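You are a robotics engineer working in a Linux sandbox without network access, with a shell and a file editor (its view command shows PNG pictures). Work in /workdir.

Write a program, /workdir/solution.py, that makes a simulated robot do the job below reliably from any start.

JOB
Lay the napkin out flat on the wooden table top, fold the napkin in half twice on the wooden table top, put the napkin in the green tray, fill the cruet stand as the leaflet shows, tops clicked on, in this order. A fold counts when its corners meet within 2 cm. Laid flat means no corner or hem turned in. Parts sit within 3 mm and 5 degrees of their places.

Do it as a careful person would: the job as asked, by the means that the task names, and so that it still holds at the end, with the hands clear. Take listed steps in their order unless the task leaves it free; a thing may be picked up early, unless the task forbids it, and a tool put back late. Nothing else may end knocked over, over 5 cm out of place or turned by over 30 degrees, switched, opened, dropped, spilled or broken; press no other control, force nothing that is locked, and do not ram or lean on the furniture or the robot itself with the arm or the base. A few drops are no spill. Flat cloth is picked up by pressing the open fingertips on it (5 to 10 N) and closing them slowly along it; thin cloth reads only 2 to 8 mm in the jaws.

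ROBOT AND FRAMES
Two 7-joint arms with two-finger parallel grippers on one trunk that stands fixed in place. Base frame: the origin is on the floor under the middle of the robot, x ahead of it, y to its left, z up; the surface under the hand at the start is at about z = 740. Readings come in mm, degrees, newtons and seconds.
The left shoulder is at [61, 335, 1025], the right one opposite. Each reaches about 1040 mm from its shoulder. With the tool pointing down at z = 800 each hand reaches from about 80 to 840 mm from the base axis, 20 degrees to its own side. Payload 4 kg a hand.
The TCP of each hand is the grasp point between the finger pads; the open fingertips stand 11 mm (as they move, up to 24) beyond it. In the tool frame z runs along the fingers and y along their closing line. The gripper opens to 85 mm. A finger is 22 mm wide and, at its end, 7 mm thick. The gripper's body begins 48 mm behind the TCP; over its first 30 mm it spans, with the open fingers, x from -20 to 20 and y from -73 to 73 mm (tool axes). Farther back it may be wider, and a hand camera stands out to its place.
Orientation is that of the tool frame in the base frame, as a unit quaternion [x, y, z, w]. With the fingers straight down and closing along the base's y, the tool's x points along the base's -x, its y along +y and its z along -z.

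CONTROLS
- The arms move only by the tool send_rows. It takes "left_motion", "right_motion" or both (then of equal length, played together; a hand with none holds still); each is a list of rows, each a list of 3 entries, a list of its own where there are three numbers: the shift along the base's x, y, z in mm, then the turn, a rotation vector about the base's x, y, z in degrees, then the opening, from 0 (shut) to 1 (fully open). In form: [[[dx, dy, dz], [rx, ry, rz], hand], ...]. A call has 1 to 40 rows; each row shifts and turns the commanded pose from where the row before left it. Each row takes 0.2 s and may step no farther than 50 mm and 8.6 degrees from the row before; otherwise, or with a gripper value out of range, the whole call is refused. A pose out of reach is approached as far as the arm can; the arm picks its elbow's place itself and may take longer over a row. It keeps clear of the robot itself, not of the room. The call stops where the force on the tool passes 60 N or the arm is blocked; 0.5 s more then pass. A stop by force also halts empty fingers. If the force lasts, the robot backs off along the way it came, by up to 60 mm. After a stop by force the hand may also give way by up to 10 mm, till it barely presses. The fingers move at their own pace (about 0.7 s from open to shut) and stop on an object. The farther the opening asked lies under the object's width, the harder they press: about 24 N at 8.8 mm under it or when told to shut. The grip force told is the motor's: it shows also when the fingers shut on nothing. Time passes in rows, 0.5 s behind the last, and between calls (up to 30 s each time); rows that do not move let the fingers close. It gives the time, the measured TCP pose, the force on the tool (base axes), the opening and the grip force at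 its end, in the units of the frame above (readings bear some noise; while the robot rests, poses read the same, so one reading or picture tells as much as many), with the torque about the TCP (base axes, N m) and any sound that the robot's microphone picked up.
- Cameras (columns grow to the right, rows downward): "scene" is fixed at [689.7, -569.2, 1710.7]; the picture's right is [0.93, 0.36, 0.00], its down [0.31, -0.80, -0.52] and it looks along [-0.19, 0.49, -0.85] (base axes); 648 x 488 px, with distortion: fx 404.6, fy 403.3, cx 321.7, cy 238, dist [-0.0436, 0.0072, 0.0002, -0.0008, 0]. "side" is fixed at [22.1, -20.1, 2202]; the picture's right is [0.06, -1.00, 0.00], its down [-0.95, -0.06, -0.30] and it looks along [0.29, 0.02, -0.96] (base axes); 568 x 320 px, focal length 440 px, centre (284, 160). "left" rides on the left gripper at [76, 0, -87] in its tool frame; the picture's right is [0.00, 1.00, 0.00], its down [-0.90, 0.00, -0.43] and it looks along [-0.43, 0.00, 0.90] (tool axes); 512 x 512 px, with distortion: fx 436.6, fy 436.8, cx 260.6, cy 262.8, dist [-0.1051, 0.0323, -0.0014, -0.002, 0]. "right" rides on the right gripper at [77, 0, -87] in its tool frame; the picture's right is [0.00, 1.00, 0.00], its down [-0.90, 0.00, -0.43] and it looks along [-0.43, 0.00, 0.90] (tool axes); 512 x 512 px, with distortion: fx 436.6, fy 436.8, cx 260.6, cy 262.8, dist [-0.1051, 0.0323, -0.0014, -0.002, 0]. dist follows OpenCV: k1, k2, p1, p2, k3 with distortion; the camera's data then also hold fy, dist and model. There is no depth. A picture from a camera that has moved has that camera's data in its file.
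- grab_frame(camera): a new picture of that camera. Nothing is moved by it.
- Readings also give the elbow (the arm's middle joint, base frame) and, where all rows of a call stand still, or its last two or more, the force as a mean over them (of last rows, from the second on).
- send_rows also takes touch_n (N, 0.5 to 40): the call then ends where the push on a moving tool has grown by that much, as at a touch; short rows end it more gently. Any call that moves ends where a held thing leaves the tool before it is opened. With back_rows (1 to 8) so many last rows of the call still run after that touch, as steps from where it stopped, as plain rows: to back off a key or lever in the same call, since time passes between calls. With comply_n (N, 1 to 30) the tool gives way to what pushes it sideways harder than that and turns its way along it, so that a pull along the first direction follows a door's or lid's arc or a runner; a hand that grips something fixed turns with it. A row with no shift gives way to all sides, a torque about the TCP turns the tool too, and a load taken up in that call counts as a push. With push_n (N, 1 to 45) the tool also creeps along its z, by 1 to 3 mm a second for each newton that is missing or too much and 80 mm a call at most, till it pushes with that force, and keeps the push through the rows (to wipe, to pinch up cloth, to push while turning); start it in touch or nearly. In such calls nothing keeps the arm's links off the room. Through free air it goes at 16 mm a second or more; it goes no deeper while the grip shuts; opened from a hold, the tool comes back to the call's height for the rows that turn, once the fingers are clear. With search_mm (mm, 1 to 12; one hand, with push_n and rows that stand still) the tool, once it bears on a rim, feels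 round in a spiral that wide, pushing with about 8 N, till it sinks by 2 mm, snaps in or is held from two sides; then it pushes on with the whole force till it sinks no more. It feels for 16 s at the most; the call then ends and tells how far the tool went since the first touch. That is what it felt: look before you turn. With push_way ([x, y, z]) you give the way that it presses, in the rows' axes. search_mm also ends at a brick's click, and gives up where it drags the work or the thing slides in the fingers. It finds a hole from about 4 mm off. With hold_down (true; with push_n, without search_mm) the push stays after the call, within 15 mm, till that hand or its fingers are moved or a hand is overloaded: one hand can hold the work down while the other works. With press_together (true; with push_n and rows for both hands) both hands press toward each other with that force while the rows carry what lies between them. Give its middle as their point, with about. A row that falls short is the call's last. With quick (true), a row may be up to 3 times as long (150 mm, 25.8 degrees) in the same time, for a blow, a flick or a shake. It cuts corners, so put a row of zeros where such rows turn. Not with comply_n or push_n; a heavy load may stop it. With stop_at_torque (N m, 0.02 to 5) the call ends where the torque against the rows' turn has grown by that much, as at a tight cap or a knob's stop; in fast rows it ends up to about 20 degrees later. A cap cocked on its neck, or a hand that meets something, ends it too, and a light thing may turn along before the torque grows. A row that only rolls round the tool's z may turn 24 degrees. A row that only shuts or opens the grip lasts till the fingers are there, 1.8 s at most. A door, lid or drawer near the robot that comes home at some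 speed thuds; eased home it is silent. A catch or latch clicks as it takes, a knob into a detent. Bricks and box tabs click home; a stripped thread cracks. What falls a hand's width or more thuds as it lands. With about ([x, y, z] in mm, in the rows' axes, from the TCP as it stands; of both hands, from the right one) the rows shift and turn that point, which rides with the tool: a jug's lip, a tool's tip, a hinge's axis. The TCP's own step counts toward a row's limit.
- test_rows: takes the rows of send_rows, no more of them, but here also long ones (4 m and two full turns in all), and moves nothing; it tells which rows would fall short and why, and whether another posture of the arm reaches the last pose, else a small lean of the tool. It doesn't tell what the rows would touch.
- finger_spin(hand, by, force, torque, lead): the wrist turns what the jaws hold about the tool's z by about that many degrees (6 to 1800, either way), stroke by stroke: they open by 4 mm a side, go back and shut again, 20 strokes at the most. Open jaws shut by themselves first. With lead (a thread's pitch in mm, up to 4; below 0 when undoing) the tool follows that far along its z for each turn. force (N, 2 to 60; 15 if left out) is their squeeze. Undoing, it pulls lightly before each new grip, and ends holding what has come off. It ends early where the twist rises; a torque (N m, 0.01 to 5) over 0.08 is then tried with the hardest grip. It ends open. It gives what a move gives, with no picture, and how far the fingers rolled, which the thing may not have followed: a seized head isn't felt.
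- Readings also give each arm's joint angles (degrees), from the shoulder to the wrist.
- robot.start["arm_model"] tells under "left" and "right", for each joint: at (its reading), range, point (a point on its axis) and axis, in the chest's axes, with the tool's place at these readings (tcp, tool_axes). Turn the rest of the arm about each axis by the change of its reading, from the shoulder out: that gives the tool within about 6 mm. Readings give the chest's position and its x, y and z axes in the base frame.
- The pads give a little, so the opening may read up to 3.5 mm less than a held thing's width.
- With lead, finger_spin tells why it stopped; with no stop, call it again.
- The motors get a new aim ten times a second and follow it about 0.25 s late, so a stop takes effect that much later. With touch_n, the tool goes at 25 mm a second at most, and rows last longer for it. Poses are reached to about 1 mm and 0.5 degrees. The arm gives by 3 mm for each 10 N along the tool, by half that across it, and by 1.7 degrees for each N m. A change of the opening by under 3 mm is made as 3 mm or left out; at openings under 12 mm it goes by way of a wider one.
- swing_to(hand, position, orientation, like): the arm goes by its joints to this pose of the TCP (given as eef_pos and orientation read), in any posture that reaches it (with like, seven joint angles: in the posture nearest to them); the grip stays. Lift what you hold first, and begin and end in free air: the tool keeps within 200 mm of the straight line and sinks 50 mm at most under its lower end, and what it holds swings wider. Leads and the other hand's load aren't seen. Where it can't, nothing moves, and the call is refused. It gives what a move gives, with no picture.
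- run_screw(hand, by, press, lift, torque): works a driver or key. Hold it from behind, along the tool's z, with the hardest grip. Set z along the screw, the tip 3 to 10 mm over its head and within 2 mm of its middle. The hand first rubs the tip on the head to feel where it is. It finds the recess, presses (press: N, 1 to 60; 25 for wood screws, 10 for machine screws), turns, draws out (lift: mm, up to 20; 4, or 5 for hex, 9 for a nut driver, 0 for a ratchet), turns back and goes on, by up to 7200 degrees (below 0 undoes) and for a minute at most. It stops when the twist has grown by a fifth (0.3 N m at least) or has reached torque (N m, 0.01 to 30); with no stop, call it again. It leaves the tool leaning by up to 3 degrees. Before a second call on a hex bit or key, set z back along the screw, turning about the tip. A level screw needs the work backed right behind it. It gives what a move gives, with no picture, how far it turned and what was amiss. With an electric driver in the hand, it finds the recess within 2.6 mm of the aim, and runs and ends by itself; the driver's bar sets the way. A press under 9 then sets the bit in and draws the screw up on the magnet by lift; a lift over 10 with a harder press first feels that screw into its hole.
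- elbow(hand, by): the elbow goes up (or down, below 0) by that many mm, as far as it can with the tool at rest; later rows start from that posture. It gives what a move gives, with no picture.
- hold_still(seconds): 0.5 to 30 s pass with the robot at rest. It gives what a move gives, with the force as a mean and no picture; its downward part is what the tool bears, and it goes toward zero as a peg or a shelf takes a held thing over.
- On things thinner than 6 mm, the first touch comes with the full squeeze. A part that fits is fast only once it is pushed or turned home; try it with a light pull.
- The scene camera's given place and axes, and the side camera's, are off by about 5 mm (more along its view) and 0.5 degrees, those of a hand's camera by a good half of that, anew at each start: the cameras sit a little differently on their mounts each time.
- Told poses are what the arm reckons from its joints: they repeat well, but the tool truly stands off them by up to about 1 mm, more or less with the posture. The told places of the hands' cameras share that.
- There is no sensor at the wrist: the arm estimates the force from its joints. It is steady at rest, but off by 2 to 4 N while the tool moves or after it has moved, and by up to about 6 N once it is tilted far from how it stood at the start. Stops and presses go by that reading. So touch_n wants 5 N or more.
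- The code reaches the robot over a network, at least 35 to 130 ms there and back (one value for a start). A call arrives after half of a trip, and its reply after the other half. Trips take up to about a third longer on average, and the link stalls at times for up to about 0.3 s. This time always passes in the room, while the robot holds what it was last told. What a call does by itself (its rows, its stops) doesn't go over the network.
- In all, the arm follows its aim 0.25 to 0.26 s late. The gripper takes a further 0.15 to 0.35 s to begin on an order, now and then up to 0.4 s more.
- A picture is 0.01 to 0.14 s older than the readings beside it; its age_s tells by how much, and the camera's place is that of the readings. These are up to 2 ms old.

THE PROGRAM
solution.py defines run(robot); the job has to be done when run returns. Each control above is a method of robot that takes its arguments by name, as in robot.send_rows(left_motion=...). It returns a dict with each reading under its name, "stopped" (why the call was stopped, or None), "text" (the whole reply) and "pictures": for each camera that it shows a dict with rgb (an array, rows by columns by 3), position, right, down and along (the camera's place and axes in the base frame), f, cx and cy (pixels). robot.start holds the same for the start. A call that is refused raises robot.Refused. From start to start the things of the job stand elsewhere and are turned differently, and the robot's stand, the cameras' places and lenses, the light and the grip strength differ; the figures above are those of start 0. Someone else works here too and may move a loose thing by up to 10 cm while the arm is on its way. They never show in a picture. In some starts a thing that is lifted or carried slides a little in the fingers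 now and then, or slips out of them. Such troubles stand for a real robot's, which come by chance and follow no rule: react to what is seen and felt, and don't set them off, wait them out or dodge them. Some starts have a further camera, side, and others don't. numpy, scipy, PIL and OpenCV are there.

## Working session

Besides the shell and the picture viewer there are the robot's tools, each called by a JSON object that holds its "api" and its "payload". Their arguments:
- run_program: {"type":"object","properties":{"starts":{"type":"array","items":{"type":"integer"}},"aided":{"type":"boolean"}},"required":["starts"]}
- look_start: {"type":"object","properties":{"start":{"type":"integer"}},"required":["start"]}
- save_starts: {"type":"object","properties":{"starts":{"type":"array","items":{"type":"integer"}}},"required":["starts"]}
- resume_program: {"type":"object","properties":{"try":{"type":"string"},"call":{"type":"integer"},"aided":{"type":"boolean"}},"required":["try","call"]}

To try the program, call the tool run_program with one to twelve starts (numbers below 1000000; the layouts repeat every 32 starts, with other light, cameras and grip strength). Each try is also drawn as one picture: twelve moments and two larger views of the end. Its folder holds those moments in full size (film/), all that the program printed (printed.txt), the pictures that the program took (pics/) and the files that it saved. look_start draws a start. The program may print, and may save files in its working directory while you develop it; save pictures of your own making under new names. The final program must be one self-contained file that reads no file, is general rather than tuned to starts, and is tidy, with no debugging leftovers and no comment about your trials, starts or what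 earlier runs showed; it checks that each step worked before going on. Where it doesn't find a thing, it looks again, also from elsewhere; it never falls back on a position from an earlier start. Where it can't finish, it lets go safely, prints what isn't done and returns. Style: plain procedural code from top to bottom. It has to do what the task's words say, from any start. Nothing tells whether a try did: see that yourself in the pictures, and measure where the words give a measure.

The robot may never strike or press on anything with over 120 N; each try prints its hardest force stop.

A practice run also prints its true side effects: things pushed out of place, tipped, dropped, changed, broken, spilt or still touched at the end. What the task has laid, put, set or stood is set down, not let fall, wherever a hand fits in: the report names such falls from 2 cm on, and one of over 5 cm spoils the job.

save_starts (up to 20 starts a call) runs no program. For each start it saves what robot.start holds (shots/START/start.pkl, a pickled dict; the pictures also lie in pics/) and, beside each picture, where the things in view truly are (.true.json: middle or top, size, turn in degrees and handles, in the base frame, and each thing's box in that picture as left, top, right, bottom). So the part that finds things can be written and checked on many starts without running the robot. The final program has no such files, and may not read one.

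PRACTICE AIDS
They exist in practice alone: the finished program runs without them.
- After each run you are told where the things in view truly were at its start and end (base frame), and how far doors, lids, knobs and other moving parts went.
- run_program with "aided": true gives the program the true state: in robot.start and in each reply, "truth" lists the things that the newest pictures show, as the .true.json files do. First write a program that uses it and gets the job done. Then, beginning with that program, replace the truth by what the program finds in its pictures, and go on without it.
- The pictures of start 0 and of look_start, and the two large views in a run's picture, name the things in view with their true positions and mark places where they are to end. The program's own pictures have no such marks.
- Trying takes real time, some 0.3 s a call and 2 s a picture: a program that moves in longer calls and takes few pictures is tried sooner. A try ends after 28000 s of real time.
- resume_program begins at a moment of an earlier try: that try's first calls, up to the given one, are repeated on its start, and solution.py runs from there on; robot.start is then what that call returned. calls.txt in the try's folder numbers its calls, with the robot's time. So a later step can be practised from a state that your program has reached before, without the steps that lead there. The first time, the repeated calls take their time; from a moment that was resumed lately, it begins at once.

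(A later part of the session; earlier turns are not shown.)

```bash
cd /workdir; cut -c1-260 runs/086_start1/log.txt | grep -v "^[0-9]* [a-z]"
```

```text
20 250 40 True 0 [[21, 31, 42, 36, 29, 20, 9], [17, 27, 37, 31, 25, 15, 3]]
    None [ 144.  145. 1059.] [ 30.  10.  -1. 105. -20. 102. -28.] [ 144. -105. 1059.] [ 47.  10.  12. 102. -23. 100. -33.]
    None [146. 145. 940.] [ 33.  11.  -3. 121. -18.  74. -28.] [ 145. -105.  940.] [ 54.  11.  12. 118. -20.  72. -32.]
    None [245. 145. 892.] [ 35.  11.  -2. 123.  -7.  54. -33.] [ 246. -104.  891.] [ 58.  10.  13. 123.  -7.  50. -41.]
-100 250 40 True 0 [[3, 14, 23, 17, 8, 0, 0], [27, 37, 48, 42, 36, 25, 15]]
    None [ 145.   25. 1057.] [ 49.  10.  -6.  94. -18.  90. -52.] [ 145. -224. 1061.] [ 36.  10.  22. 110. -14. 108. -11.]
    None [145.  25. 936.] [ 58.  10.  -9. 113.  -7.  60. -64.] [ 145. -226.  941.] [ 37.  12.  20. 125. -14.  80.  -9.]
    None [246.  25. 890.] [ 56.  16.  -3. 115.   1.  49. -59.] [ 246. -225.  893.] [ 41.  10.  24. 126. -10.  60. -11.]
-40 165 40 True 0 [[10, 18, 30, 24, 16, 6, 1], [20, 30, 40, 36, 28, 20, 8]]
    None [ 144.   43. 1057.] [ 43.  11.  -6.  97. -22.  92. -46.] [ 146. -123. 1059.] [ 47.  10.  16. 104. -23. 101. -28.]
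    None [145.  42. 938.] [ 50.  10.  -8. 115. -15.  63. -50.] [ 145. -122.  940.] [ 50.  10.  13. 120. -21.  73. -26.]
    None [246.  43. 889.] [ 52.  14.  -5. 118.   1.  47. -58.] [ 246. -122.  891.] [ 56.  10.  18. 124. -12.  52. -31.]
```

```bash
cd /workdir; ls dev; cat dev/build.sh; wc -l dev/p*.py; cat dev/p7_napkin.py
```

```text
b1.py
base0.py
build.sh
cam.py
cl.sh
crop.py
crops.py
data.py
ed.py
jc.txt
jd.txt
lab.sh
labbase.py
layout.py
lg.py
lint.py
m3.py
m4.py
m5.py
mock.py
mock2.py
mont.py
moves.py
nl.py
old
old_p7.txt
old_p7b.txt
p0_core.py
p1_look.py
p2_room.py
p3_find.py
p4_survey.py
p5_parts.py
p6_cloth.py
p7_napkin.py
p8_job.py
p9_run.py
plab.sh
show.sh
sl.sh
story.py
t1.py
t10.py
t11.py
t12.py
t13.py
t14.py
t15.py
t16.py
t17.py
t18.py
t19.py
t2.py
t20.py
t21.py
t22.py
t23.py
t24.py
t25.py
t26.py
t27.py
t28.py
t29.py
t3.py
t30.py
t31.py
t32.py
t33.py
t34.py
t35.py
t36.py
t37.py
t38.py
t39.py
t4.py
t40.py
t41.py
t42.py
t43.py
t44.py
t45.py
t46.py
t47.py
t48.py
t5.py
t6.py
t7.py
t8.py
t9.py
truth.py
u1.py
u2.py
u3.py
u4.py
u5.py
v.py
x1.py
x10.py
x11.py
x12.py
x13.py
x2.py
x3.py
x4.py
x5.py
x6.py
x7.py
x7.sh
x7base.py
x8.py
x9.py
xcloth.py
xlib.py
zoom.py
#!/bin/bash
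# build.sh [experiment]: assembles solution.py
cd /workdir
if [ -n "$1" ]; then cat dev/p[0-8]*.py dev/xlib.py dev/$1.py > solution.py; else cat dev/p[0-9]*.py > solution.py; fi
python3 -m py_compile solution.py && wc -l solution.py
   260 dev/p0_core.py
   134 dev/p1_look.py
   157 dev/p2_room.py
   231 dev/p3_find.py
   213 dev/p4_survey.py
   424 dev/p5_parts.py
   176 dev/p6_cloth.py
   647 dev/p7_napkin.py
    34 dev/p8_job.py
    11 dev/p9_run.py
  2287 total


# ---------------------------------------------------------------- handling the napkin

SIDE = {"left": 1, "right": -1}
FINGERS = 24.0
# Where the fingers pinch a corner: along the hem between the hands, and in from it.
CORNER_PINCH = [37.0, 15.0]
PINCH_WIDTH = 44
# The corners of a fold have to be seen closer together than this on the table, and in the tray, where it lies less level.
CORNERS_MEET = (19.0, 23.0)
# How the flap's hinge runs to the hem when the strip's end is stood up, and the least that the jaws read on two layers.
FLAP_ANGLE, TWO_LAYERS = 60.0, 1.75
# The heading, from the tray's own, along which the napkin is drawn in: near the tray's diagonal, but clear of the leaflet.
TRAY_APPROACH = 122.0
# How far in from the closed corner the inner finger stands, and how wide the jaws are, to take the folded napkin.
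CLOSED_CORNER_PINCH = (50, 60)
# The napkin is given up after so many folds, or when the clock has passed so many seconds.
MOST_FOLDS, NAPKIN_TIME = 6, 1500


def near_edge():
    return state["board"]["foot"][0] + TABLE_MIDDLE[0] - TABLE_SIZE[0] / 2


def far_edge(y):
    """How far from the robot the spread napkin can lie before it meets the leaflet."""
    x, far_hem = 900.0, np.array([(0, y + side * NAPKIN / 2, TABLE) for side in (1, -1)])
    while local(state["leaflet"], far_hem + [x, 0, 0])[:, 0].max() > 0:
        x -= 4
    return x


def work_middle():
    """The middle of the free strip between the board, the tray, the leaflet and the table's near edge."""
    board, tray = state["board"]["foot"], state["tray"]
    tray_side = tray["foot"][1] - TRAY[0] / np.sqrt(2) * np.cos(np.radians(abs(wrap(tray["yaw"], 90)) - 45))
    y = (board[1] + BOARD[1] / 2 + tray_side) / 2
    return np.array([min(max(470.0, near_edge() + NAPKIN / 2 + 55), far_edge(y) - NAPKIN / 2 - 40), y])


def see_napkin(place, z=TABLE + 1):
    """The whole napkin as the left camera sees it from above; it is searched for if it is not at the place."""
    if distance(position("right"), REST["right"]) > 5:
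        rest("right")
    elsewhere = [work_middle() + offset for offset in ((0, 0), (0, 300), (0, -200))]
    for _ in range(7):
        picture = view_from("left", place - [68, 0], 520, 0.0)
        shape = napkin_shape([picture], place, z)
        if shape is None:
            place = elsewhere[0]
            elsewhere = elsewhere[1:] + [place]
            continue
        shape["picture"] = picture
        middle = (shape["outline"].min(0) + shape["outline"].max(0)) / 2
        around = np.c_[shape["outline"], 0 * shape["outline"][:, 0] + z][:, None] + np.mgrid[-9:10:18, -9:10:18, :1].reshape(3, -1).T
        if distance(middle, place) < 25 or distance(middle, place) < 90 and sample(picture["clear"], project(picture, around)).min() > 0.5:
            return shape
        place = middle
    raise Unfinished("the napkin was not found")


def tip_pose(hand, tip, yaw, pitch=0.0, roll=0.0, fingers=FINGERS):
    """The pose with the fingertips' lowest edge at a point, leaning as much more as the arm's reach asks."""
    way = outward = direction(bearing(hand, tip))
    if abs(direction(yaw) @ outward) > 0.6 and tip[2] < TABLE + 40:
        way = direction(yaw)
    elif tip[0] < 420 and tip[2] > TABLE + 120 and distance(tip, SHOULDER[hand]) < 520:
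        way = direction(0)
    for more in sorted(range(-48, 49, 2), key=abs) + [0]:
        axes = tool_axes(yaw, direction(yaw) * pitch + direction(yaw + 90) * roll + way * more)
        point = tip - axes[:, 2] * fingers + UP * 11 * abs(axes[2, 0])
        if wrist_in_range(hand, point, axes):
            break
    return point, axes


def fingertips(hand):
    return position(hand) + orientation(hand)[:, 2] * FINGERS


def pair_at(middle, z, angle, span, turns, fingers=FINGERS):
    """Poses of both hands, `span` apart on a line that runs toward the left one; turns are (yaw off the line, pitch, roll)."""
    return {hand: tip_pose(hand, at_height(middle + direction(angle) * SIDE[hand] * span / 2, z),
                           angle + turns[hand][0], *turns[hand][1:], fingers=fingers) for hand in turns}


def gap_between(poses, width):
    balls = hand_balls(width)
    left, right = (poses[hand][0] + balls[:, :3] @ poses[hand][1].T for hand in HANDS)
    return float((np.linalg.norm(left[:, None] - right, axis=2) - balls[:, 3] - balls[:, 3:]).min())


def strain(hand, pose, width):
    """How awkward a pose is for an arm: its lean, its wrist's turn and how near it comes to things."""
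    yaw, lean = yaw_and_lean(pose[1])
    swing = abs(wrap(yaw - bearing(hand, pose[0])))
    return (np.linalg.norm(lean) / 12 + max(swing - 130, 0) ** 2 / 150 + max(5 - hand_room([pose], width), 0)
            + 50 * (not wrist_in_range(hand, *pose)))


def plan_pair(stages, span, yaws, width, roll=0.0):
    """The least awkward turns for both hands through stages (middle, z, angle), the first of them on the cloth, and their cost."""
    options = {hand: [] for hand in HANDS}
    for hand in HANDS:
        for yaw in yaws[hand]:
            for pitch in range(-24, 25, 6):
                turns = (yaw, pitch, roll * np.sin(np.radians(yaw + 90)))
                poses = [pair_at(*stage, span, {hand: turns})[hand] for stage in stages]
                askew = abs(poses[0][1][2, 1]) * 57 - abs(roll)
                cost = np.mean([strain(hand, pose, width * (pose is poses[0])) for pose in poses]) + abs(askew)
                options[hand].append((cost, turns, poses))
    plans = [(left[0] + right[0] + max(38 - min(gap_between(dict(zip(HANDS, poses)), width) for poses in zip(left[2], right[2])), 0) / 4,
              {"left": left[1], "right": right[1]}) for left in options["left"] for right in options["right"]]
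    return min(plans, key=lambda plan: plan[0])


def come_over(poses, width, height):
    """Brings the hands to a height over poses, round each other and the things. False if the arms cannot get there."""
    over = {hand: (point + UP * height, axes) for hand, (point, axes) in poses.items()}
    ways = []
    for hand in poses:
        state["grip"][hand] = width
        raise_elbow(hand)
    for level, aside in ((0, 0), (910, 0), (910, 70), (910, 150), (980, 150), (980, 240)):
        stops = [{hand: eased(hand, at_height(point + [0, SIDE[hand] * aside, 0], max(point[2], level)), axes)
                  for hand, (point, axes) in ends.items()}
                 for ends in ({hand: (position(hand), orientation(hand)) for hand in poses}, over)]
        paths = route(stops + [over], 42)
        room = min(hand_room(path, width) for path in paths.values())
        if len(poses) == 2:
            room = min(room, *(gap_between(dict(zip(paths, both)), width) - 30 for both in zip(*paths.values())))
        ways.append((-min(room, 12) // 3, len(ways), paths))
    for _, _, paths in sorted(ways):
        if in_reach({hand: paths[hand] + [poses[hand]] for hand in poses}):
            return not follow(paths)
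    return False


def holding(hands=HANDS):
    return all(opening(hand) > 0.7 for hand in hands)


def clear_off(hands=HANDS):
    """Opens the fingers a little and lifts them off the cloth."""
    set_grip(hands, [12, 24])
    follow(path_to({hand: eased(hand, position(hand) + UP * 90, orientation(hand)) for hand in hands}, 25))


def slide_fingers(ways, widths, force):
    """Takes pressed fingers through openings while each hand moves its way by half of the change, so one finger stays put."""
    start = state["grip"][next(iter(ways))]
    steps = np.abs(np.diff([start, *widths])) / 2
    state["grip"].update({hand: float(widths[-1]) for hand in ways})
    send({f"{hand}_motion": [[[*(way * step).tolist(), 0.0], [0.0, 0.0, 0.0], float(width) / FULL_OPENING]
                             for step, width in zip(steps, widths)] for hand, way in ways.items()}, push_n=force)


def pinch_up(poses, width, way=np.zeros(2), force=8):
    """Presses the open fingertips on the cloth under them and closes them along it."""
    hands = list(poses)
    follow(path_to({hand: (point - axes[:, 2] * 6, axes) for hand, (point, axes) in poses.items()}, 8), touch_n=12)
    set_grip(hands, [width] * (force - 1), push_n=force)
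    slide_fingers({hand: way for hand in hands}, np.linspace(width, 0, 6)[1:], force - 1)
    shift(hands, UP * 12, 10)


def pinch(poses, width, way=np.zeros(2)):
    """Pinches the cloth at the poses, wider where it slides out. True if each hand then holds it; if not, all have let go."""
    if not come_over(poses, width, 50):
        return False
    pinch_up(poses, width, way)
    missed = {hand: pose for hand, pose in poses.items() if not holding([hand])}
    if missed:
        set_grip(missed, [width + 10])
        pinch_up(missed, width + 10, way)
    held = holding(poses)
    if not held:
        clear_off(list(poses))
    return held


def lay_down(start, end, floor, hang, angle, span, turns):
    """Lowers hanging cloth along a curve that brushes its hem back on the table and keeps it drawn out behind the hands."""
    shares = np.linspace(0, 1, int(distance(start, end) / 13))
    heights = floor + 6 + hang * (1 - shares ** 1.6) + 24 * np.maximum(1 - shares / 0.2, 0) ** 2
    stops = [pair_at(start + (end - start) * share, z, angle, span, turns) for share, z in zip(shares, heights)]
    follow(route(stops[:1], 20))
    if follow(route(stops[1:])):
        follow(route(stops[-1:], 15), touch_n=15)


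def draw_over_edge(end, span, turns):
    """Hangs the hem beyond the table's near edge and draws the napkin in over it, which wipes open what is turned under.

    False if the arms cannot come so near the robot.
    """
    edge = near_edge()
    for beyond in (40, 30, 20):
        out, down, away = ([pair_at(np.array([edge + x, end[1]]), TABLE + z, 90, span, turns) for x, z in stops] for stops in (
            [(90, 335), (30, 325), (-beyond, 312)], [(-beyond, 250), (-beyond, 195)],
            [(x, 36 + 150 * max(1 - x / 260, 0) ** 1.5) for x in np.linspace(10, end[0] - edge, 12)]))
        if all(wrist_in_range(hand, *stop[hand]) for stop in out + down for hand in HANDS) and in_reach(route(out + down + away[:3], 40)):
            follow(route(out, 30))
            follow(route(down + away, 18))
            return True
    return False


def laying_line(way):
    """Where the hands begin and end as they lay the napkin down away from the robot (1) or toward it (-1)."""
    x, y = work_middle()
    end = x + NAPKIN / 2 - CORNER_PINCH[1] if way > 0 else max(near_edge() + 34, 245)
    start = max(end - 390, 235) if way > 0 else min(end + 390, far_edge(y) - 8)
    return np.array([start, y]), np.array([end, y])


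def hold_at(shape, point, along, inward, worth, red=None):
    """A place to pinch along a hem. It is worth less on a fold or where the cloth stands up: layers that are pinched together cling."""
    patch = point + np.mgrid[-30:31:4, -13:-2:5].reshape(2, -1).T @ np.array([along, inward])
    worth -= 1.6 * max(0.85 - hem_match(shape["picture"], point - inward * CORNER_PINCH[1], along, inward), 0)
    return {"point": point, "along": along, "inward": inward, "red": red, "worth": worth - np.clip(0.04 * (bulge(shape, patch) - 4), 0, 0.3)}


def possible_holds(shape):
    """Corners and stretches of the outline, each as held for the hem that leaves it anticlockwise and for the one that leaves clockwise."""
    holds, line = [], shape["outline"]
    for corner in true_corners(shape):
        hems = [corner["hems"], corner["hems"][::-1]]
        least = min(hem_match(shape["picture"], corner["point"] + 24 * along, along, inward) for along, inward in hems)
        if corner["score"] > 0.27:
            worth = 0.75 + min(corner["score"], 0.6) / 2 - max(0.75 - least, 0)
            holds.append([hold_at(shape, corner["point"] + CORNER_PINCH @ axes, *axes, worth, red)
                          for axes, red in zip(hems, (corner["red"], corner["red"][::-1]))])
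    for behind, point, ahead in zip(*(np.roll(line, step, axis=0)[::16] for step in (28, 0, -28))):
        along, middle = unit(ahead - behind), (ahead + behind) / 2
        inward = direction(heading(along) + 90)
        holds.append([hold_at(shape, (middle + point) / 2 + inward * CORNER_PINCH[1], sense * along, inward, 0.6 - distance(point, middle) / 40)
                      for sense in (1, -1)])
    return holds


def fetch_napkin(shape):
    """Lifts the napkin with one hand off whatever it lies on and lays it lengthwise in the free strip."""
    ways = []
    for hold, _ in possible_holds(shape):
        on_tray = np.abs(local(state["tray"], at_height(hold["point"], 0))[:2]).max() < TRAY[0] / 2
        tip, worth = at_height(hold["point"], floor_at(hold["point"]) + 5 * on_tray), hold["worth"] + 0.08 * state["random"].normal()
        for hand in HANDS:
            for way in (1, -1):
                yaw = heading(-way * hold["inward"])
                ways.append((strain(hand, tip_pose(hand, tip, yaw), PINCH_WIDTH) + (hand == "right") - 15 * worth, hand, tip, yaw, way))
    _, hand, tip, yaw, way = min(ways, key=lambda entry: entry[0])
    if hand == "right":
        rest("left")
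    if pinch({hand: tip_pose(hand, tip, yaw)}, PINCH_WIDTH):
        turns, (start, end) = {hand: (0.0, 0.0, 0.0)}, laying_line(way)
        lifted = tip[:2] + (shape["cells"].mean(0) - tip[:2]) * 0.6
        follow(route([{hand: tip_pose(hand, at_height(lifted, TABLE + 370), yaw)}, pair_at(start, TABLE + 370, 0, 0, turns)], 35))
        lay_down(start, end, TABLE + 10, 335, 0, 0, turns)
        clear_off([hand])


def share_a_hem(first, second):
    """Whether two holds are corners whose stripes tell that one hem runs between them."""
< truncated lines 397-499 >
...TABLE, heading(second - first))], span, (0, 180), width)
    over, on = (pair_at(middle, TABLE + up, angle, span - narrower, turns, fingertip_reach(width)) for up, narrower in ((20, 14), (4, 0)))
    if not come_over(over, width, 25):
        return False
    follow(route([over, on], 10))
    set_grip(HANDS, [width] * 4, push_n=6)
    step = at_height(direction(angle), 0) * by / 10
    follow({hand: [(position(hand) + SIDE[hand] * step * count, orientation(hand)) for count in range(1, 6)] for hand in HANDS}, push_n=5)
    shift(HANDS, UP * 45, 25)
    return True


def smooth(shape):
    """Draws ridges out with open fingers, on two lines along each thread, where the napkin lies too narrow. False if none was drawn."""
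    corners, line, pulls = as_rectangle(shape)[0], shape["outline"], 0
    for turns, share in ((0, 0.3), (0, 0.7), (1, 0.3), (1, 0.7)):
        first, second, third, fourth = np.roll(corners, turns, axis=0)
        start, end = first + (second - first) * share, fourth + (third - fourth) * share
        middle, way = (start + end) / 2, unit(end - start)
        frame = np.array([way, [-way[1], way[0]]])
        along, aside = ((line - middle) @ frame.T).T
        ends = [np.mean([along[np.argmin(np.abs(aside - finger) + 999 * (along * sense < 0))] for finger in (-42, 42)]) - 6 * sense
                for sense in (1, -1)]
        under = [middle + (np.mgrid[-4:3:3, -4:5:4].reshape(2, -1).T * np.sign(end) + [end, finger]) @ frame for end in ends for finger in (-45, 45)]
        slack = NAPKIN - 12 - (ends[0] - ends[1])
        if slack > 7 and max(bulge(shape, patch, 50) for patch in under) < 8:
            pulls += draw_apart(middle + way * ends[0], middle + way * ends[1], FULL_OPENING, slack + 4)
    return pulls > 0


def pull_tips(shape):
    """Draws the pleats out of the hem that lies the most too short, by the tips at its ends. False if there is none."""
    corners, tips, hems = as_rectangle(shape)[0], free_tips(shape), []
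    for first, second in ((3, 0), (0, 1), (1, 2), (2, 3)):
        if tips[first] is not None and tips[second] is not None:
            along = unit(corners[second] - corners[first])
            inward = direction(heading(along) + 90) * 9
            hems.append((NAPKIN - (tips[second] - tips[first]) @ along, tips[first] + inward + along * 2, tips[second] + inward - along * 2))
    slack, first, second = max(hems, key=lambda hem: hem[0], default=(0, None, None))
    return slack > 12 and draw_apart(first, second, 0.0, slack + 3)


def on_free_wood(shape):
    line = np.c_[shape["outline"], np.zeros(len(shape["outline"])) + TABLE]
    return board_distance(line[:, :2]).min() > -5 and room_at(line).min() > -5


def lay_flat():
    """Works on the napkin until it lies flat on the wood: it is spread and smoothed, and spread anew if that is not enough."""
    passes, misses, remedies = 0, 0, []
    while True:
        shape = see_napkin(work_middle())
        add_relief(shape, view_aslant("left", shape["picture"]))
        _, sides, stray = as_rectangle(shape)
        if sides.min() > NAPKIN - 50 and stray < 35:
            while remedies and not remedies[0](shape):
                remedies.pop(0)
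            if remedies:
                remedies.pop(0)
                continue
            if open_share(shape) > 0.955 and nothing_turned_in(shape, 11 if passes < 4 else 15) and on_free_wood(shape):
                return shape
        if state["reply"]["clock"] > NAPKIN_TIME:
            raise Unfinished("the napkin could not be laid flat")
        passes, remedies = passes + 1, [smooth, pull_tips, pull_tips, pull_tips, smooth, pull_tips]
        plan = misses < 3 and not in_tray(shape) and choose_holds(shape, 0.04 * min(passes - 1, 4) * open_share(shape) ** 2 + 0.12 * misses)
        if plan:
            misses = 0 if spread(plan) else misses + 1
        else:
            fetch_napkin(shape)
            misses = 0


def leaning(hand, tip, yaw, lean):
    """The pose with the fingertips at a point and as much of a lean as the arm's reach allows."""
    for share in np.linspace(1, 0, 13):
        axes = tool_axes(yaw, lean * share)
        if wrist_in_range(hand, tip - axes[:, 2] * FINGERS, axes):
            return tip - axes[:, 2] * FINGERS, axes
    return tip_pose(hand, tip, yaw)


def fold_first(shape):
    """Lifts the flat napkin by its midline and lays it down toward the left, so that the halves lie on each other.

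    The left hand keeps hold of the crease's far end. Returns the strip's corners and that hand's pitch on the cloth, or None.
    """
    middle, corners = work_middle(), as_rectangle(shape)[0]
    far, near = (hem_middle(shape["picture"], *corners[pair]) for pair in ([1, 2], [3, 0]))
    centre, span, angle = (far + near) / 2, distance(far, near) - 32, heading(far - near)
    start, end = middle - [0, 145], middle + [0, 120]
    stages = [(centre, TABLE, angle), (start, TABLE + 165, 0), (end, TABLE, 0)]
    _, turns = plan_pair(stages, span, {"left": (0,), "right": (0, 180)}, 38)
    if not pinch(pair_at(*stages[0], span, turns), 38):
        return None
    pitch = yaw_and_lean(orientation("left"))[1] @ direction(angle)
    follow(route([pair_at(centre - [0, 30], TABLE + 170, angle, span, turns)], 20))
    lay_down(start, end, TABLE, 135, 0, span * 1.02, turns)
    set_grip(["right"], [12, 24])
    for hand in HANDS:
        raise_elbow(hand, 8)
    follow(route([{"right": (position("right") + [0, -aside, 35], orientation("right"))} for aside in (0, 70)], 30))
    move("right", *tip_pose("right", at_height(middle - [60, 130], TABLE + 200), 0), speed=30)
    strip = napkin_shape([view_from("right", middle - [70, 40], 470, 0.0)], middle + [0, 60])
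    if strip and holding(["left"]):
        strip["outline"] = strip["outline"][np.linalg.norm(strip["outline"] - fingertips("left")[:2], axis=1) > 80]
        corners, sides, _ = as_rectangle(strip)
        if np.abs(sides - [NAPKIN, NAPKIN / 2] * 2).max() < 20:
            return corners, pitch
    clear_off(["left"])
    return None


def take_loose_corners(angle, pitch):
    """The left hand stands the strip's far end up as a flap. The right hand runs along its hem and takes both loose corners by their faces.

    Till its hem is in the jaws the flap leans outward, so that the upper layer rests on the lower one.
    """
    hinge, outward, height = direction(angle + 180 - FLAP_ANGLE), direction(angle + 90 - FLAP_ANGLE), 97.0
    foot = at_height(fingertips("left")[:2] - outward * height, TABLE + 6)
    flat, low, high, upright = (
        leaning("left", foot + height * at_height(outward * direction(90 * share)[0], direction(90 * share)[1]),
                angle - FLAP_ANGLE * share, -hinge * (FLAP_ANGLE + pitch) * share) for share in (0.05, 0.3, 0.55, 1))

    def on_flap(tilt, out, along):
        tilted = turn(at_height(hinge, 0) * tilt)
        tip = foot + tilted @ (UP * height + upright[1] @ turn([0, -pitch, 0]) @ [out, -8, along])
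        return {"left": (foot + tilted @ (upright[0] - foot), tilted @ upright[1]), "right": leaning("right", tip, angle - FLAP_ANGLE, hinge * 25)}

    point, axes = on_flap(0, -10, 122)["right"]
    waiting = eased("right", point - axes[:, 2] * 70 + UP * 40, axes)
    state["grip"]["right"] = 60
    if travel("right", *waiting):
        return False
    for tilt, deeper in ((16, 0), (28, 4), (8, 4)):
        follow(route([{"left": pose} for pose in (low, high, on_flap(tilt, 0, 0)["left"])], 15))
        follow(route([on_flap(tilt, 40, 75), on_flap(tilt, -14 - deeper, 75)], 15))
        set_grip(["right"], [40, 25, 13, 13])
        follow(route([on_flap(0, -22 - deeper, 126)], 8))
        set_grip(["right"], [0, 0])
        if opening("right") > TWO_LAYERS:
            return True
        set_grip(["right"], [60])
        move("right", *waiting, speed=15)
        follow(route([{"left": pose} for pose in (high, low, flat)], 15))
    return False


def fold_second(corners, pitch):
    """Carries the strip's far end over to its near end, along a line that neither drags the lower half nor rolls the crease."""
    angle = heading(corners[1] - corners[0])
    along, across = direction(angle), direction(angle + 90)
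    if take_loose_corners(angle, pitch):
        span = np.linalg.norm(fingertips("left") - fingertips("right")) - 2
        stops = []
        for far, z, yaw, outward, back in ((160, 134, -90, 58, 0), (101, 76, -130, 50, 18), (36, 17, -165, 38, 35), (20, 11, -170, 35, 35)):
            right = at_height(corners[0] + along * far + across * 13, TABLE + z)
            stops.append({"left": leaning("left", right + at_height(across * span - along * 11, 0), angle + yaw, -across * outward),
                          "right": leaning("right", right, angle - 90, along * back + across * outward / 6)})
        follow(route(stops, 16))
    set_grip(HANDS, [8, 14])
    follow(path_to({hand: (position(hand) - orientation(hand)[:, 2] * 35, orientation(hand)) for hand in HANDS}, 10))
    clear_off()
    for hand in HANDS:
        rest(hand)
    return see_napkin(corners[0] + (along + across) * NAPKIN / 4)


def locate_tray():
    """Fixes the tray's place from above; it is looked for from farther off if it is not where it was."""
    for away, reach in ((490, 30), (600, 150), (660, 150)):
        near = state["tray"]["foot"][:2]
        tray = find_patch([view_from("left", near, away, 0.0)], "tray", TRAY, TABLE + TRAY[2] - 2, near, reach, range(-45, 45, 5))
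        if tray["score"] > 0.45:
            state["tray"] = tray
            return
    raise Unfinished("the tray was not found")


def slide_pressed(place, goal, yaw, width):
    """Slides cloth along the table under the left hand's pressing fingertips, which turn from a yaw to none."""
    start, end = (tip_pose("left", at_height(xy, TABLE + 5), angle, fingers=fingertip_reach(width)) for xy, angle in ((place, yaw), (goal, 0)))
    if come_over({"left": start}, width, 45):
        move("left", *start, speed=10, touch_n=14)
        set_grip(["left"], [width] * 6, push_n=7)
        move("left", at_height(end[0], position("left")[2]), end[1], speed=12, push_n=6)
        shift(["left"], UP * 60, 25)


def slide_to_tray(shape):
    """Slides the folded napkin until its closed corner points into the tray, with room for a finger between them."""
    corners, ahead = as_rectangle(shape)[0], wrap(state["tray"]["yaw"], 90) + TRAY_APPROACH
    goal, angle = state["tray"]["foot"][:2] - direction(ahead) * 290, ahead - heading(corners[2] - corners[0])
    while room_at(at_height(goal + direction(ahead - 90) * NAPKIN / 2.8, TABLE), ["tray"]) < 15:
        goal[0] -= 5
    slide_pressed(corners.mean(0), goal, -angle, FULL_OPENING)
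    shape = see_napkin(goal)
    too_near = 30 - beyond_tray(shape).min()
    if too_near > 0:
        slide_pressed(goal, goal - direction(wrap(state["tray"]["yaw"], 90) + 90) * (too_near + 12), 0, FULL_OPENING)
        shape = see_napkin(goal)
    return shape


def put_in_tray(shape):
    """Takes the closed corner with one finger on the napkin and one beyond it, and draws it in straight and low over the rim."""
    corners, middle, square = as_rectangle(shape)[0], state["tray"]["foot"][:2], wrap(state["tray"]["yaw"], 90)
    closed = min(corners, key=lambda corner: distance(corner, middle))
    ahead, (inset, width) = heading(closed - corners.mean(0)), CLOSED_CORNER_PINCH
    start, end = closed - direction(ahead) * inset, middle + direction(square + 131) * (108 - inset * 0.72)
    pose = tip_pose("left", at_height(start + direction(ahead) * width / 2, TABLE + 2), ahead - 90, 0, -3, fingertip_reach(width))
    if not pinch({"left": pose}, width, -direction(ahead)):
        return see_napkin(corners.mean(0))
    follow(route([{"left": leaning("left", at_height(start + (end - start) * share, TABLE + z), ahead + (square + 131 - ahead) * share - 90,
                                   -direction(ahead) * back)}
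                  for share, z, back in ((0.06, 45, 12), (0.2, 58, 20), (0.45, 58, 20), (0.7, 55, 20), (1, 14, 20))], 14))
    set_grip(["left"], [13, 25, 37, 37])
    withdraw("left", 80)
    return see_napkin(middle, TABLE + 9)


def beyond_tray(shape):
    """How far the points of the napkin's outline lie outside the tray; below zero inside it."""
    line = np.c_[shape["outline"], np.zeros(len(shape["outline"]))]
    return np.abs(local(state["tray"], line)[:, :2]).max(1) - TRAY[0] / 2


def in_tray(shape):
    return beyond_tray(shape).max() < 3


def free_run(place, way):
    """How far the left hand can slide cloth from a place before it meets a thing or nears the table's edge."""
    for length in range(10, 130, 10):
        goal = at_height(place + way * length, TABLE)
        if goal[0] < min(place[0], near_edge() + 70) or hand_room([tip_pose("left", goal, 0)], 14, ["stand"]) < 12:
            break
    return length - 10


def uncover_stand():
    """Draws the napkin off the stand, if it lies on it, by a flat place far from it."""
    for _ in range(4):
        shape = see_napkin(work_middle() - [0, 60])
        cells = np.c_[shape["cells"], np.zeros(len(shape["cells"]))]
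        if "stand" in state and (np.abs(local(state["stand"], cells)[:, :2]).max(1) < STAND[0] / 2).sum() < 120:
            return
        add_relief(shape, view_aslant("left", shape["picture"]))
        stand = state.get("stand", state["board"])["foot"][:2]
        hold = max((hold for pair in possible_holds(shape) for hold in pair),
                   key=lambda hold: hold["worth"] + distance(hold["point"], stand) / 300 + min(room_at(at_height(hold["point"], TABLE)), 45) / 30)
        away = heading(hold["point"] - stand)
        runs = [(free_run(hold["point"], direction(away + aside)), aside) for aside in range(-75, 76, 25)]
        length, aside = max(runs, key=lambda run: (run[0] + 1) * direction(run[1] * 0.8)[0])
        slide_pressed(hold["point"], hold["point"] + direction(away + aside) * length, 0, 14)
        if "stand" not in state:
            rest("left")
            survey()
    rest("left")
    survey(["stand"])


def do_napkin():
    """A fold whose corners do not meet is shaken out and made anew."""
    for _ in range(MOST_FOLDS):
        shape = lay_flat()
        corners = as_rectangle(shape)[0]
        top_colours = corner_near(shape["picture"], corners[2], heading(corners[3] - corners[2]), 9)["red"]
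        strip = fold_first(shape)
        if not strip or corner_gap(shape := fold_second(*strip), top_colours, 0) > CORNERS_MEET[0]:
            continue
        locate_tray()
        shape = slide_to_tray(see_napkin(shape["cells"].mean(0)))
        for _ in range(3):
            if distance(shape["cells"].mean(0), state["tray"]["foot"]) > TRAY[0]:
                shape = put_in_tray(shape)
        locate_tray()
        if in_tray(shape) and corner_gap(shape, top_colours, 1) < CORNERS_MEET[1]:
            return
    raise Unfinished("the napkin could not be folded neatly and put in the tray")
```

```bash
cd /workdir; sed -n 205,330p dev/p7_napkin.py; cat dev/x12.py; cat dev/p8_job.py dev/p9_run.py; cat dev/ed.py
```

```text
            follow(route(down + away, 18))
            return True
    return False


def laying_line(way):
    """Where the hands begin and end as they lay the napkin down away from the robot (1) or toward it (-1)."""
    x, y = work_middle()
    end = x + NAPKIN / 2 - CORNER_PINCH[1] if way > 0 else max(near_edge() + 34, 245)
    start = max(end - 390, 235) if way > 0 else min(end + 390, far_edge(y) - 8)
    return np.array([start, y]), np.array([end, y])


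def hold_at(shape, point, along, inward, worth, red=None):
    """A place to pinch along a hem. It is worth less on a fold or where the cloth stands up: layers that are pinched together cling."""
    patch = point + np.mgrid[-30:31:4, -13:-2:5].reshape(2, -1).T @ np.array([along, inward])
    worth -= 1.6 * max(0.85 - hem_match(shape["picture"], point - inward * CORNER_PINCH[1], along, inward), 0)
    return {"point": point, "along": along, "inward": inward, "red": red, "worth": worth - np.clip(0.04 * (bulge(shape, patch) - 4), 0, 0.3)}


def possible_holds(shape):
    """Corners and stretches of the outline, each as held for the hem that leaves it anticlockwise and for the one that leaves clockwise."""
    holds, line = [], shape["outline"]
    for corner in true_corners(shape):
        hems = [corner["hems"], corner["hems"][::-1]]
        least = min(hem_match(shape["picture"], corner["point"] + 24 * along, along, inward) for along, inward in hems)
        if corner["score"] > 0.27:
            worth = 0.75 + min(corner["score"], 0.6) / 2 - max(0.75 - least, 0)
            holds.append([hold_at(shape, corner["point"] + CORNER_PINCH @ axes, *axes, worth, red)
                          for axes, red in zip(hems, (corner["red"], corner["red"][::-1]))])
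    for behind, point, ahead in zip(*(np.roll(line, step, axis=0)[::16] for step in (28, 0, -28))):
        along, middle = unit(ahead - behind), (ahead + behind) / 2
        inward = direction(heading(along) + 90)
        holds.append([hold_at(shape, (middle + point) / 2 + inward * CORNER_PINCH[1], sense * along, inward, 0.6 - distance(point, middle) / 40)
                      for sense in (1, -1)])
    return holds


def fetch_napkin(shape):
    """Lifts the napkin with one hand off whatever it lies on and lays it lengthwise in the free strip."""
    ways = []
    for hold, _ in possible_holds(shape):
        on_tray = np.abs(local(state["tray"], at_height(hold["point"], 0))[:2]).max() < TRAY[0] / 2
        tip, worth = at_height(hold["point"], floor_at(hold["point"]) + 5 * on_tray), hold["worth"] + 0.08 * state["random"].normal()
        for hand in HANDS:
            for way in (1, -1):
                yaw = heading(-way * hold["inward"])
                ways.append((strain(hand, tip_pose(hand, tip, yaw), PINCH_WIDTH) + (hand == "right") - 15 * worth, hand, tip, yaw, way))
    _, hand, tip, yaw, way = min(ways, key=lambda entry: entry[0])
    if hand == "right":
        rest("left")
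    if pinch({hand: tip_pose(hand, tip, yaw)}, PINCH_WIDTH):
        turns, (start, end) = {hand: (0.0, 0.0, 0.0)}, laying_line(way)
        lifted = tip[:2] + (shape["cells"].mean(0) - tip[:2]) * 0.6
        follow(route([{hand: tip_pose(hand, at_height(lifted, TABLE + 370), yaw)}, pair_at(start, TABLE + 370, 0, 0, turns)], 35))
        lay_down(start, end, TABLE + 10, 335, 0, 0, turns)
        clear_off([hand])


def share_a_hem(first, second):
    """Whether two holds are corners whose stripes tell that one hem runs between them."""
    return bool(first["red"] and second["red"]) and first["red"][0] == second["red"][0] and first["red"][1] != second["red"][1]


def ways_to_hold(shape):
    """Pairs of places to lift the napkin by, with their worth: best are two corners that share a hem, then two places in line on one."""
    holds, share, ways = possible_holds(shape), open_share(shape), []
    for first, _ in holds:
        for _, second in holds:
            between = second["point"] - first["point"]
            if 135 < np.linalg.norm(between) < NAPKIN - 40:
                askew = 1 - (first["along"] - second["along"]) @ unit(between) / 2
                weight = 0.3 + share ** 2 + np.clip(6 * (share - 0.38), 0, 1.3) * (min(first["worth"], second["worth"]) < 0.8)
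                worth = first["worth"] + second["worth"] - weight * askew + np.linalg.norm(between) / 600
                ways.append((worth + 0.35 * share_a_hem(first, second), first, second))
    return ways


def plan_spreading(left, right):
    """How the hands pinch at two places and which way they then draw the napkin out, and the cost of it."""
    between = left["point"] - right["point"]
    plan = {"middle": (left["point"] + right["point"]) / 2, "angle": heading(between), "span": np.linalg.norm(between), "off": {},
            "holds": {"left": left, "right": right}}
    yaws, bulk = {}, 0.0
    for hand, hold in zip(HANDS, (left, right)):
        swing = wrap(heading(hold["along"]) + SIDE[hand] * 90 - bearing(hand, hold["point"]))
        plan["off"][hand] = np.clip(swing, -135, 135) - swing
        yaws[hand] = [bearing(hand, hold["point"]) + np.clip(swing, -135, 135) - plan["angle"]]
        bulk += hold["inward"] @ direction(heading(hold["along"]) + SIDE[hand] * 90)
    plan["way"] = 1 if bulk < -0.5 else -1
    plan["one hem"] = share_a_hem(left, right) or (right["along"] - left["along"]) @ unit(between) > 1.8
    plan["z"] = max(floor_at(left["point"]), floor_at(right["point"]))
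    cost, plan["turns"] = plan_pair([(plan["middle"], plan["z"], plan["angle"])], plan["span"], yaws, PINCH_WIDTH)
    crossed = max(abs(wrap(plan["angle"] - 90)) - 95, 0)
    return cost + sum(map(abs, plan["off"].values())) / 12 + crossed / 8 + 2 * (plan["way"] < 0), plan


def choose_holds(shape, boldness):
    """The best plan to spread the napkin, or None; the bolder, the more of a chance the lesser ones get."""
    ways = [(worth + boldness * state["random"].normal(), first, second) for worth, first, second in ways_to_hold(shape)]
    plans = []
    for worth, first, second in sorted(ways, key=lambda way: -way[0])[:60]:
        for holds in ((first, second), (second, first)):
            if holds[0]["point"][1] > holds[1]["point"][1] - 90 and all(cost > -worth for cost, _ in plans):
                cost, plan = plan_spreading(*holds)
                plans += [(cost / 15 - worth, plan)] * int(cost < 14)
    return min(plans, key=lambda entry: entry[0])[1] if plans else None


def spread(plan):
    """Lifts the napkin by two places, draws it taut and lays it down again. False if the hands found no hold."""
    span, turns, way = plan["span"], plan["turns"], plan["way"]
    if not pinch(pair_at(plan["middle"], plan["z"], plan["angle"], span, turns), PINCH_WIDTH):
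        return False
    (start, end), angle = laying_line(way), 90 + wrap(plan["angle"] - 90)
    level = {hand: np.array([plan["off"][hand] - 90, 0.0, 0.0]) for hand in HANDS}
    stops = [pair_at(plan["middle"], TABLE + 110, angle, span - 12, turns)]
    for share in (0.25, 0.5, 0.75, 1.0):
        blend = {hand: level[hand] + (1 - share) * (turns[hand] + np.array([plan["angle"] - angle, 0, 0]) - level[hand]) for hand in HANDS}
        stops.append(pair_at(plan["middle"] + (work_middle() - plan["middle"]) * share, TABLE + min(110 + 330 * share, 335),
                             angle + (90 - angle) * share, min(span - 12, span + (205 - span) * share), blend))
    follow(route(stops, 35))
    wide = np.arange(3.0, (276 - distance(*map(fingertips, HANDS))) / 2, 3.0)
    if len(wide) and holding():
        follow({hand: [(position(hand) + [0, SIDE[hand] * step, 0], orientation(hand)) for step in wide] for hand in HANDS}, touch_n=6)
    span = distance(*map(fingertips, HANDS)) - 4
def run(robot):
    xinit(robot); napkin_traces(); globals().update(MOST_FOLDS=2)
    f=choose_holds
    def capped(*a):
        if state['reply']['clock']>CAP: raise Unfinished('time cap')
        return f(*a)
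    globals()['choose_holds']=capped
    h=fold_first
    def first(*a):
        if state['reply']['clock']>CAP+30: raise Unfinished('time cap')
        return h(*a)
    globals()['fold_first']=first
    after('take_loose_corners',lambda:peek('taken',('right',)))
    sg=set_grip
    def grip(hands,widths,**o):
        if list(widths)==[40,25,13,13]: peek('straddle',('right',))
        return sg(hands,widths,**o)
    globals()['set_grip']=grip
    if guarded(first_look) and guarded(clear_work_area): guarded(do_napkin)
CAP=370


# ---------------------------------------------------------------- the job

def clear_work_area():
    """Moves the bottles and the stand out of the strip where the napkin is to be spread."""
    if "stand" not in state:
        uncover_stand()
        rest("left")
    make_room()
    uncover_stand()
    rest("left")
    persist(park_stand)


def let_go_safely():
    """Sets down whatever the hands still hold and lifts them."""
    for hand in HANDS:
        if state["grip"][hand] == 0:
            shift([hand], UP * (TABLE + 15 - position(hand)[2]), 8, touch_n=7)
            set_grip([hand], [min(opening(hand) + 24, FULL_OPENING)])
            withdraw(hand, 70)
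    state.pop("held", None)


def attempt(what, step, *arguments):
    """Takes a step of the job; where it fails, lets go and tells what is not done."""
    try:
        step(*arguments)
    except (Unfinished, state["robot"].Refused) as reason:
        print(f"Not done: {what} ({reason})")
        let_go_safely()
        return False
    return True


def run(robot):
    state.update(robot=robot, reply=robot.start, grip=dict.fromkeys(HANDS, FULL_OPENING), cameras={}, placed=[], clicks=0,
                 random=np.random.default_rng(0))
    if attempt("any of the job", first_look):
        attempt("clearing a place for the napkin", clear_work_area)
        attempt("the napkin", do_napkin)
        attempt("the cruet stand", fill_stand)
        for hand in HANDS:
            rest(hand)
def edit(f):
    global s,F
    F='/workdir/dev/'+f; s=open(F).read()
def save(): open(F,'w').write(s)
def rep(a,b):
    global s
    assert s.count(a)==1,(s.count(a),a)
    s=s.replace(a,b)
def block(start,end,new):
    global s
    i=s.index(start); j=s.index(end,i) if end else len(s)
    s=s[:i]+new+s[j:]
```

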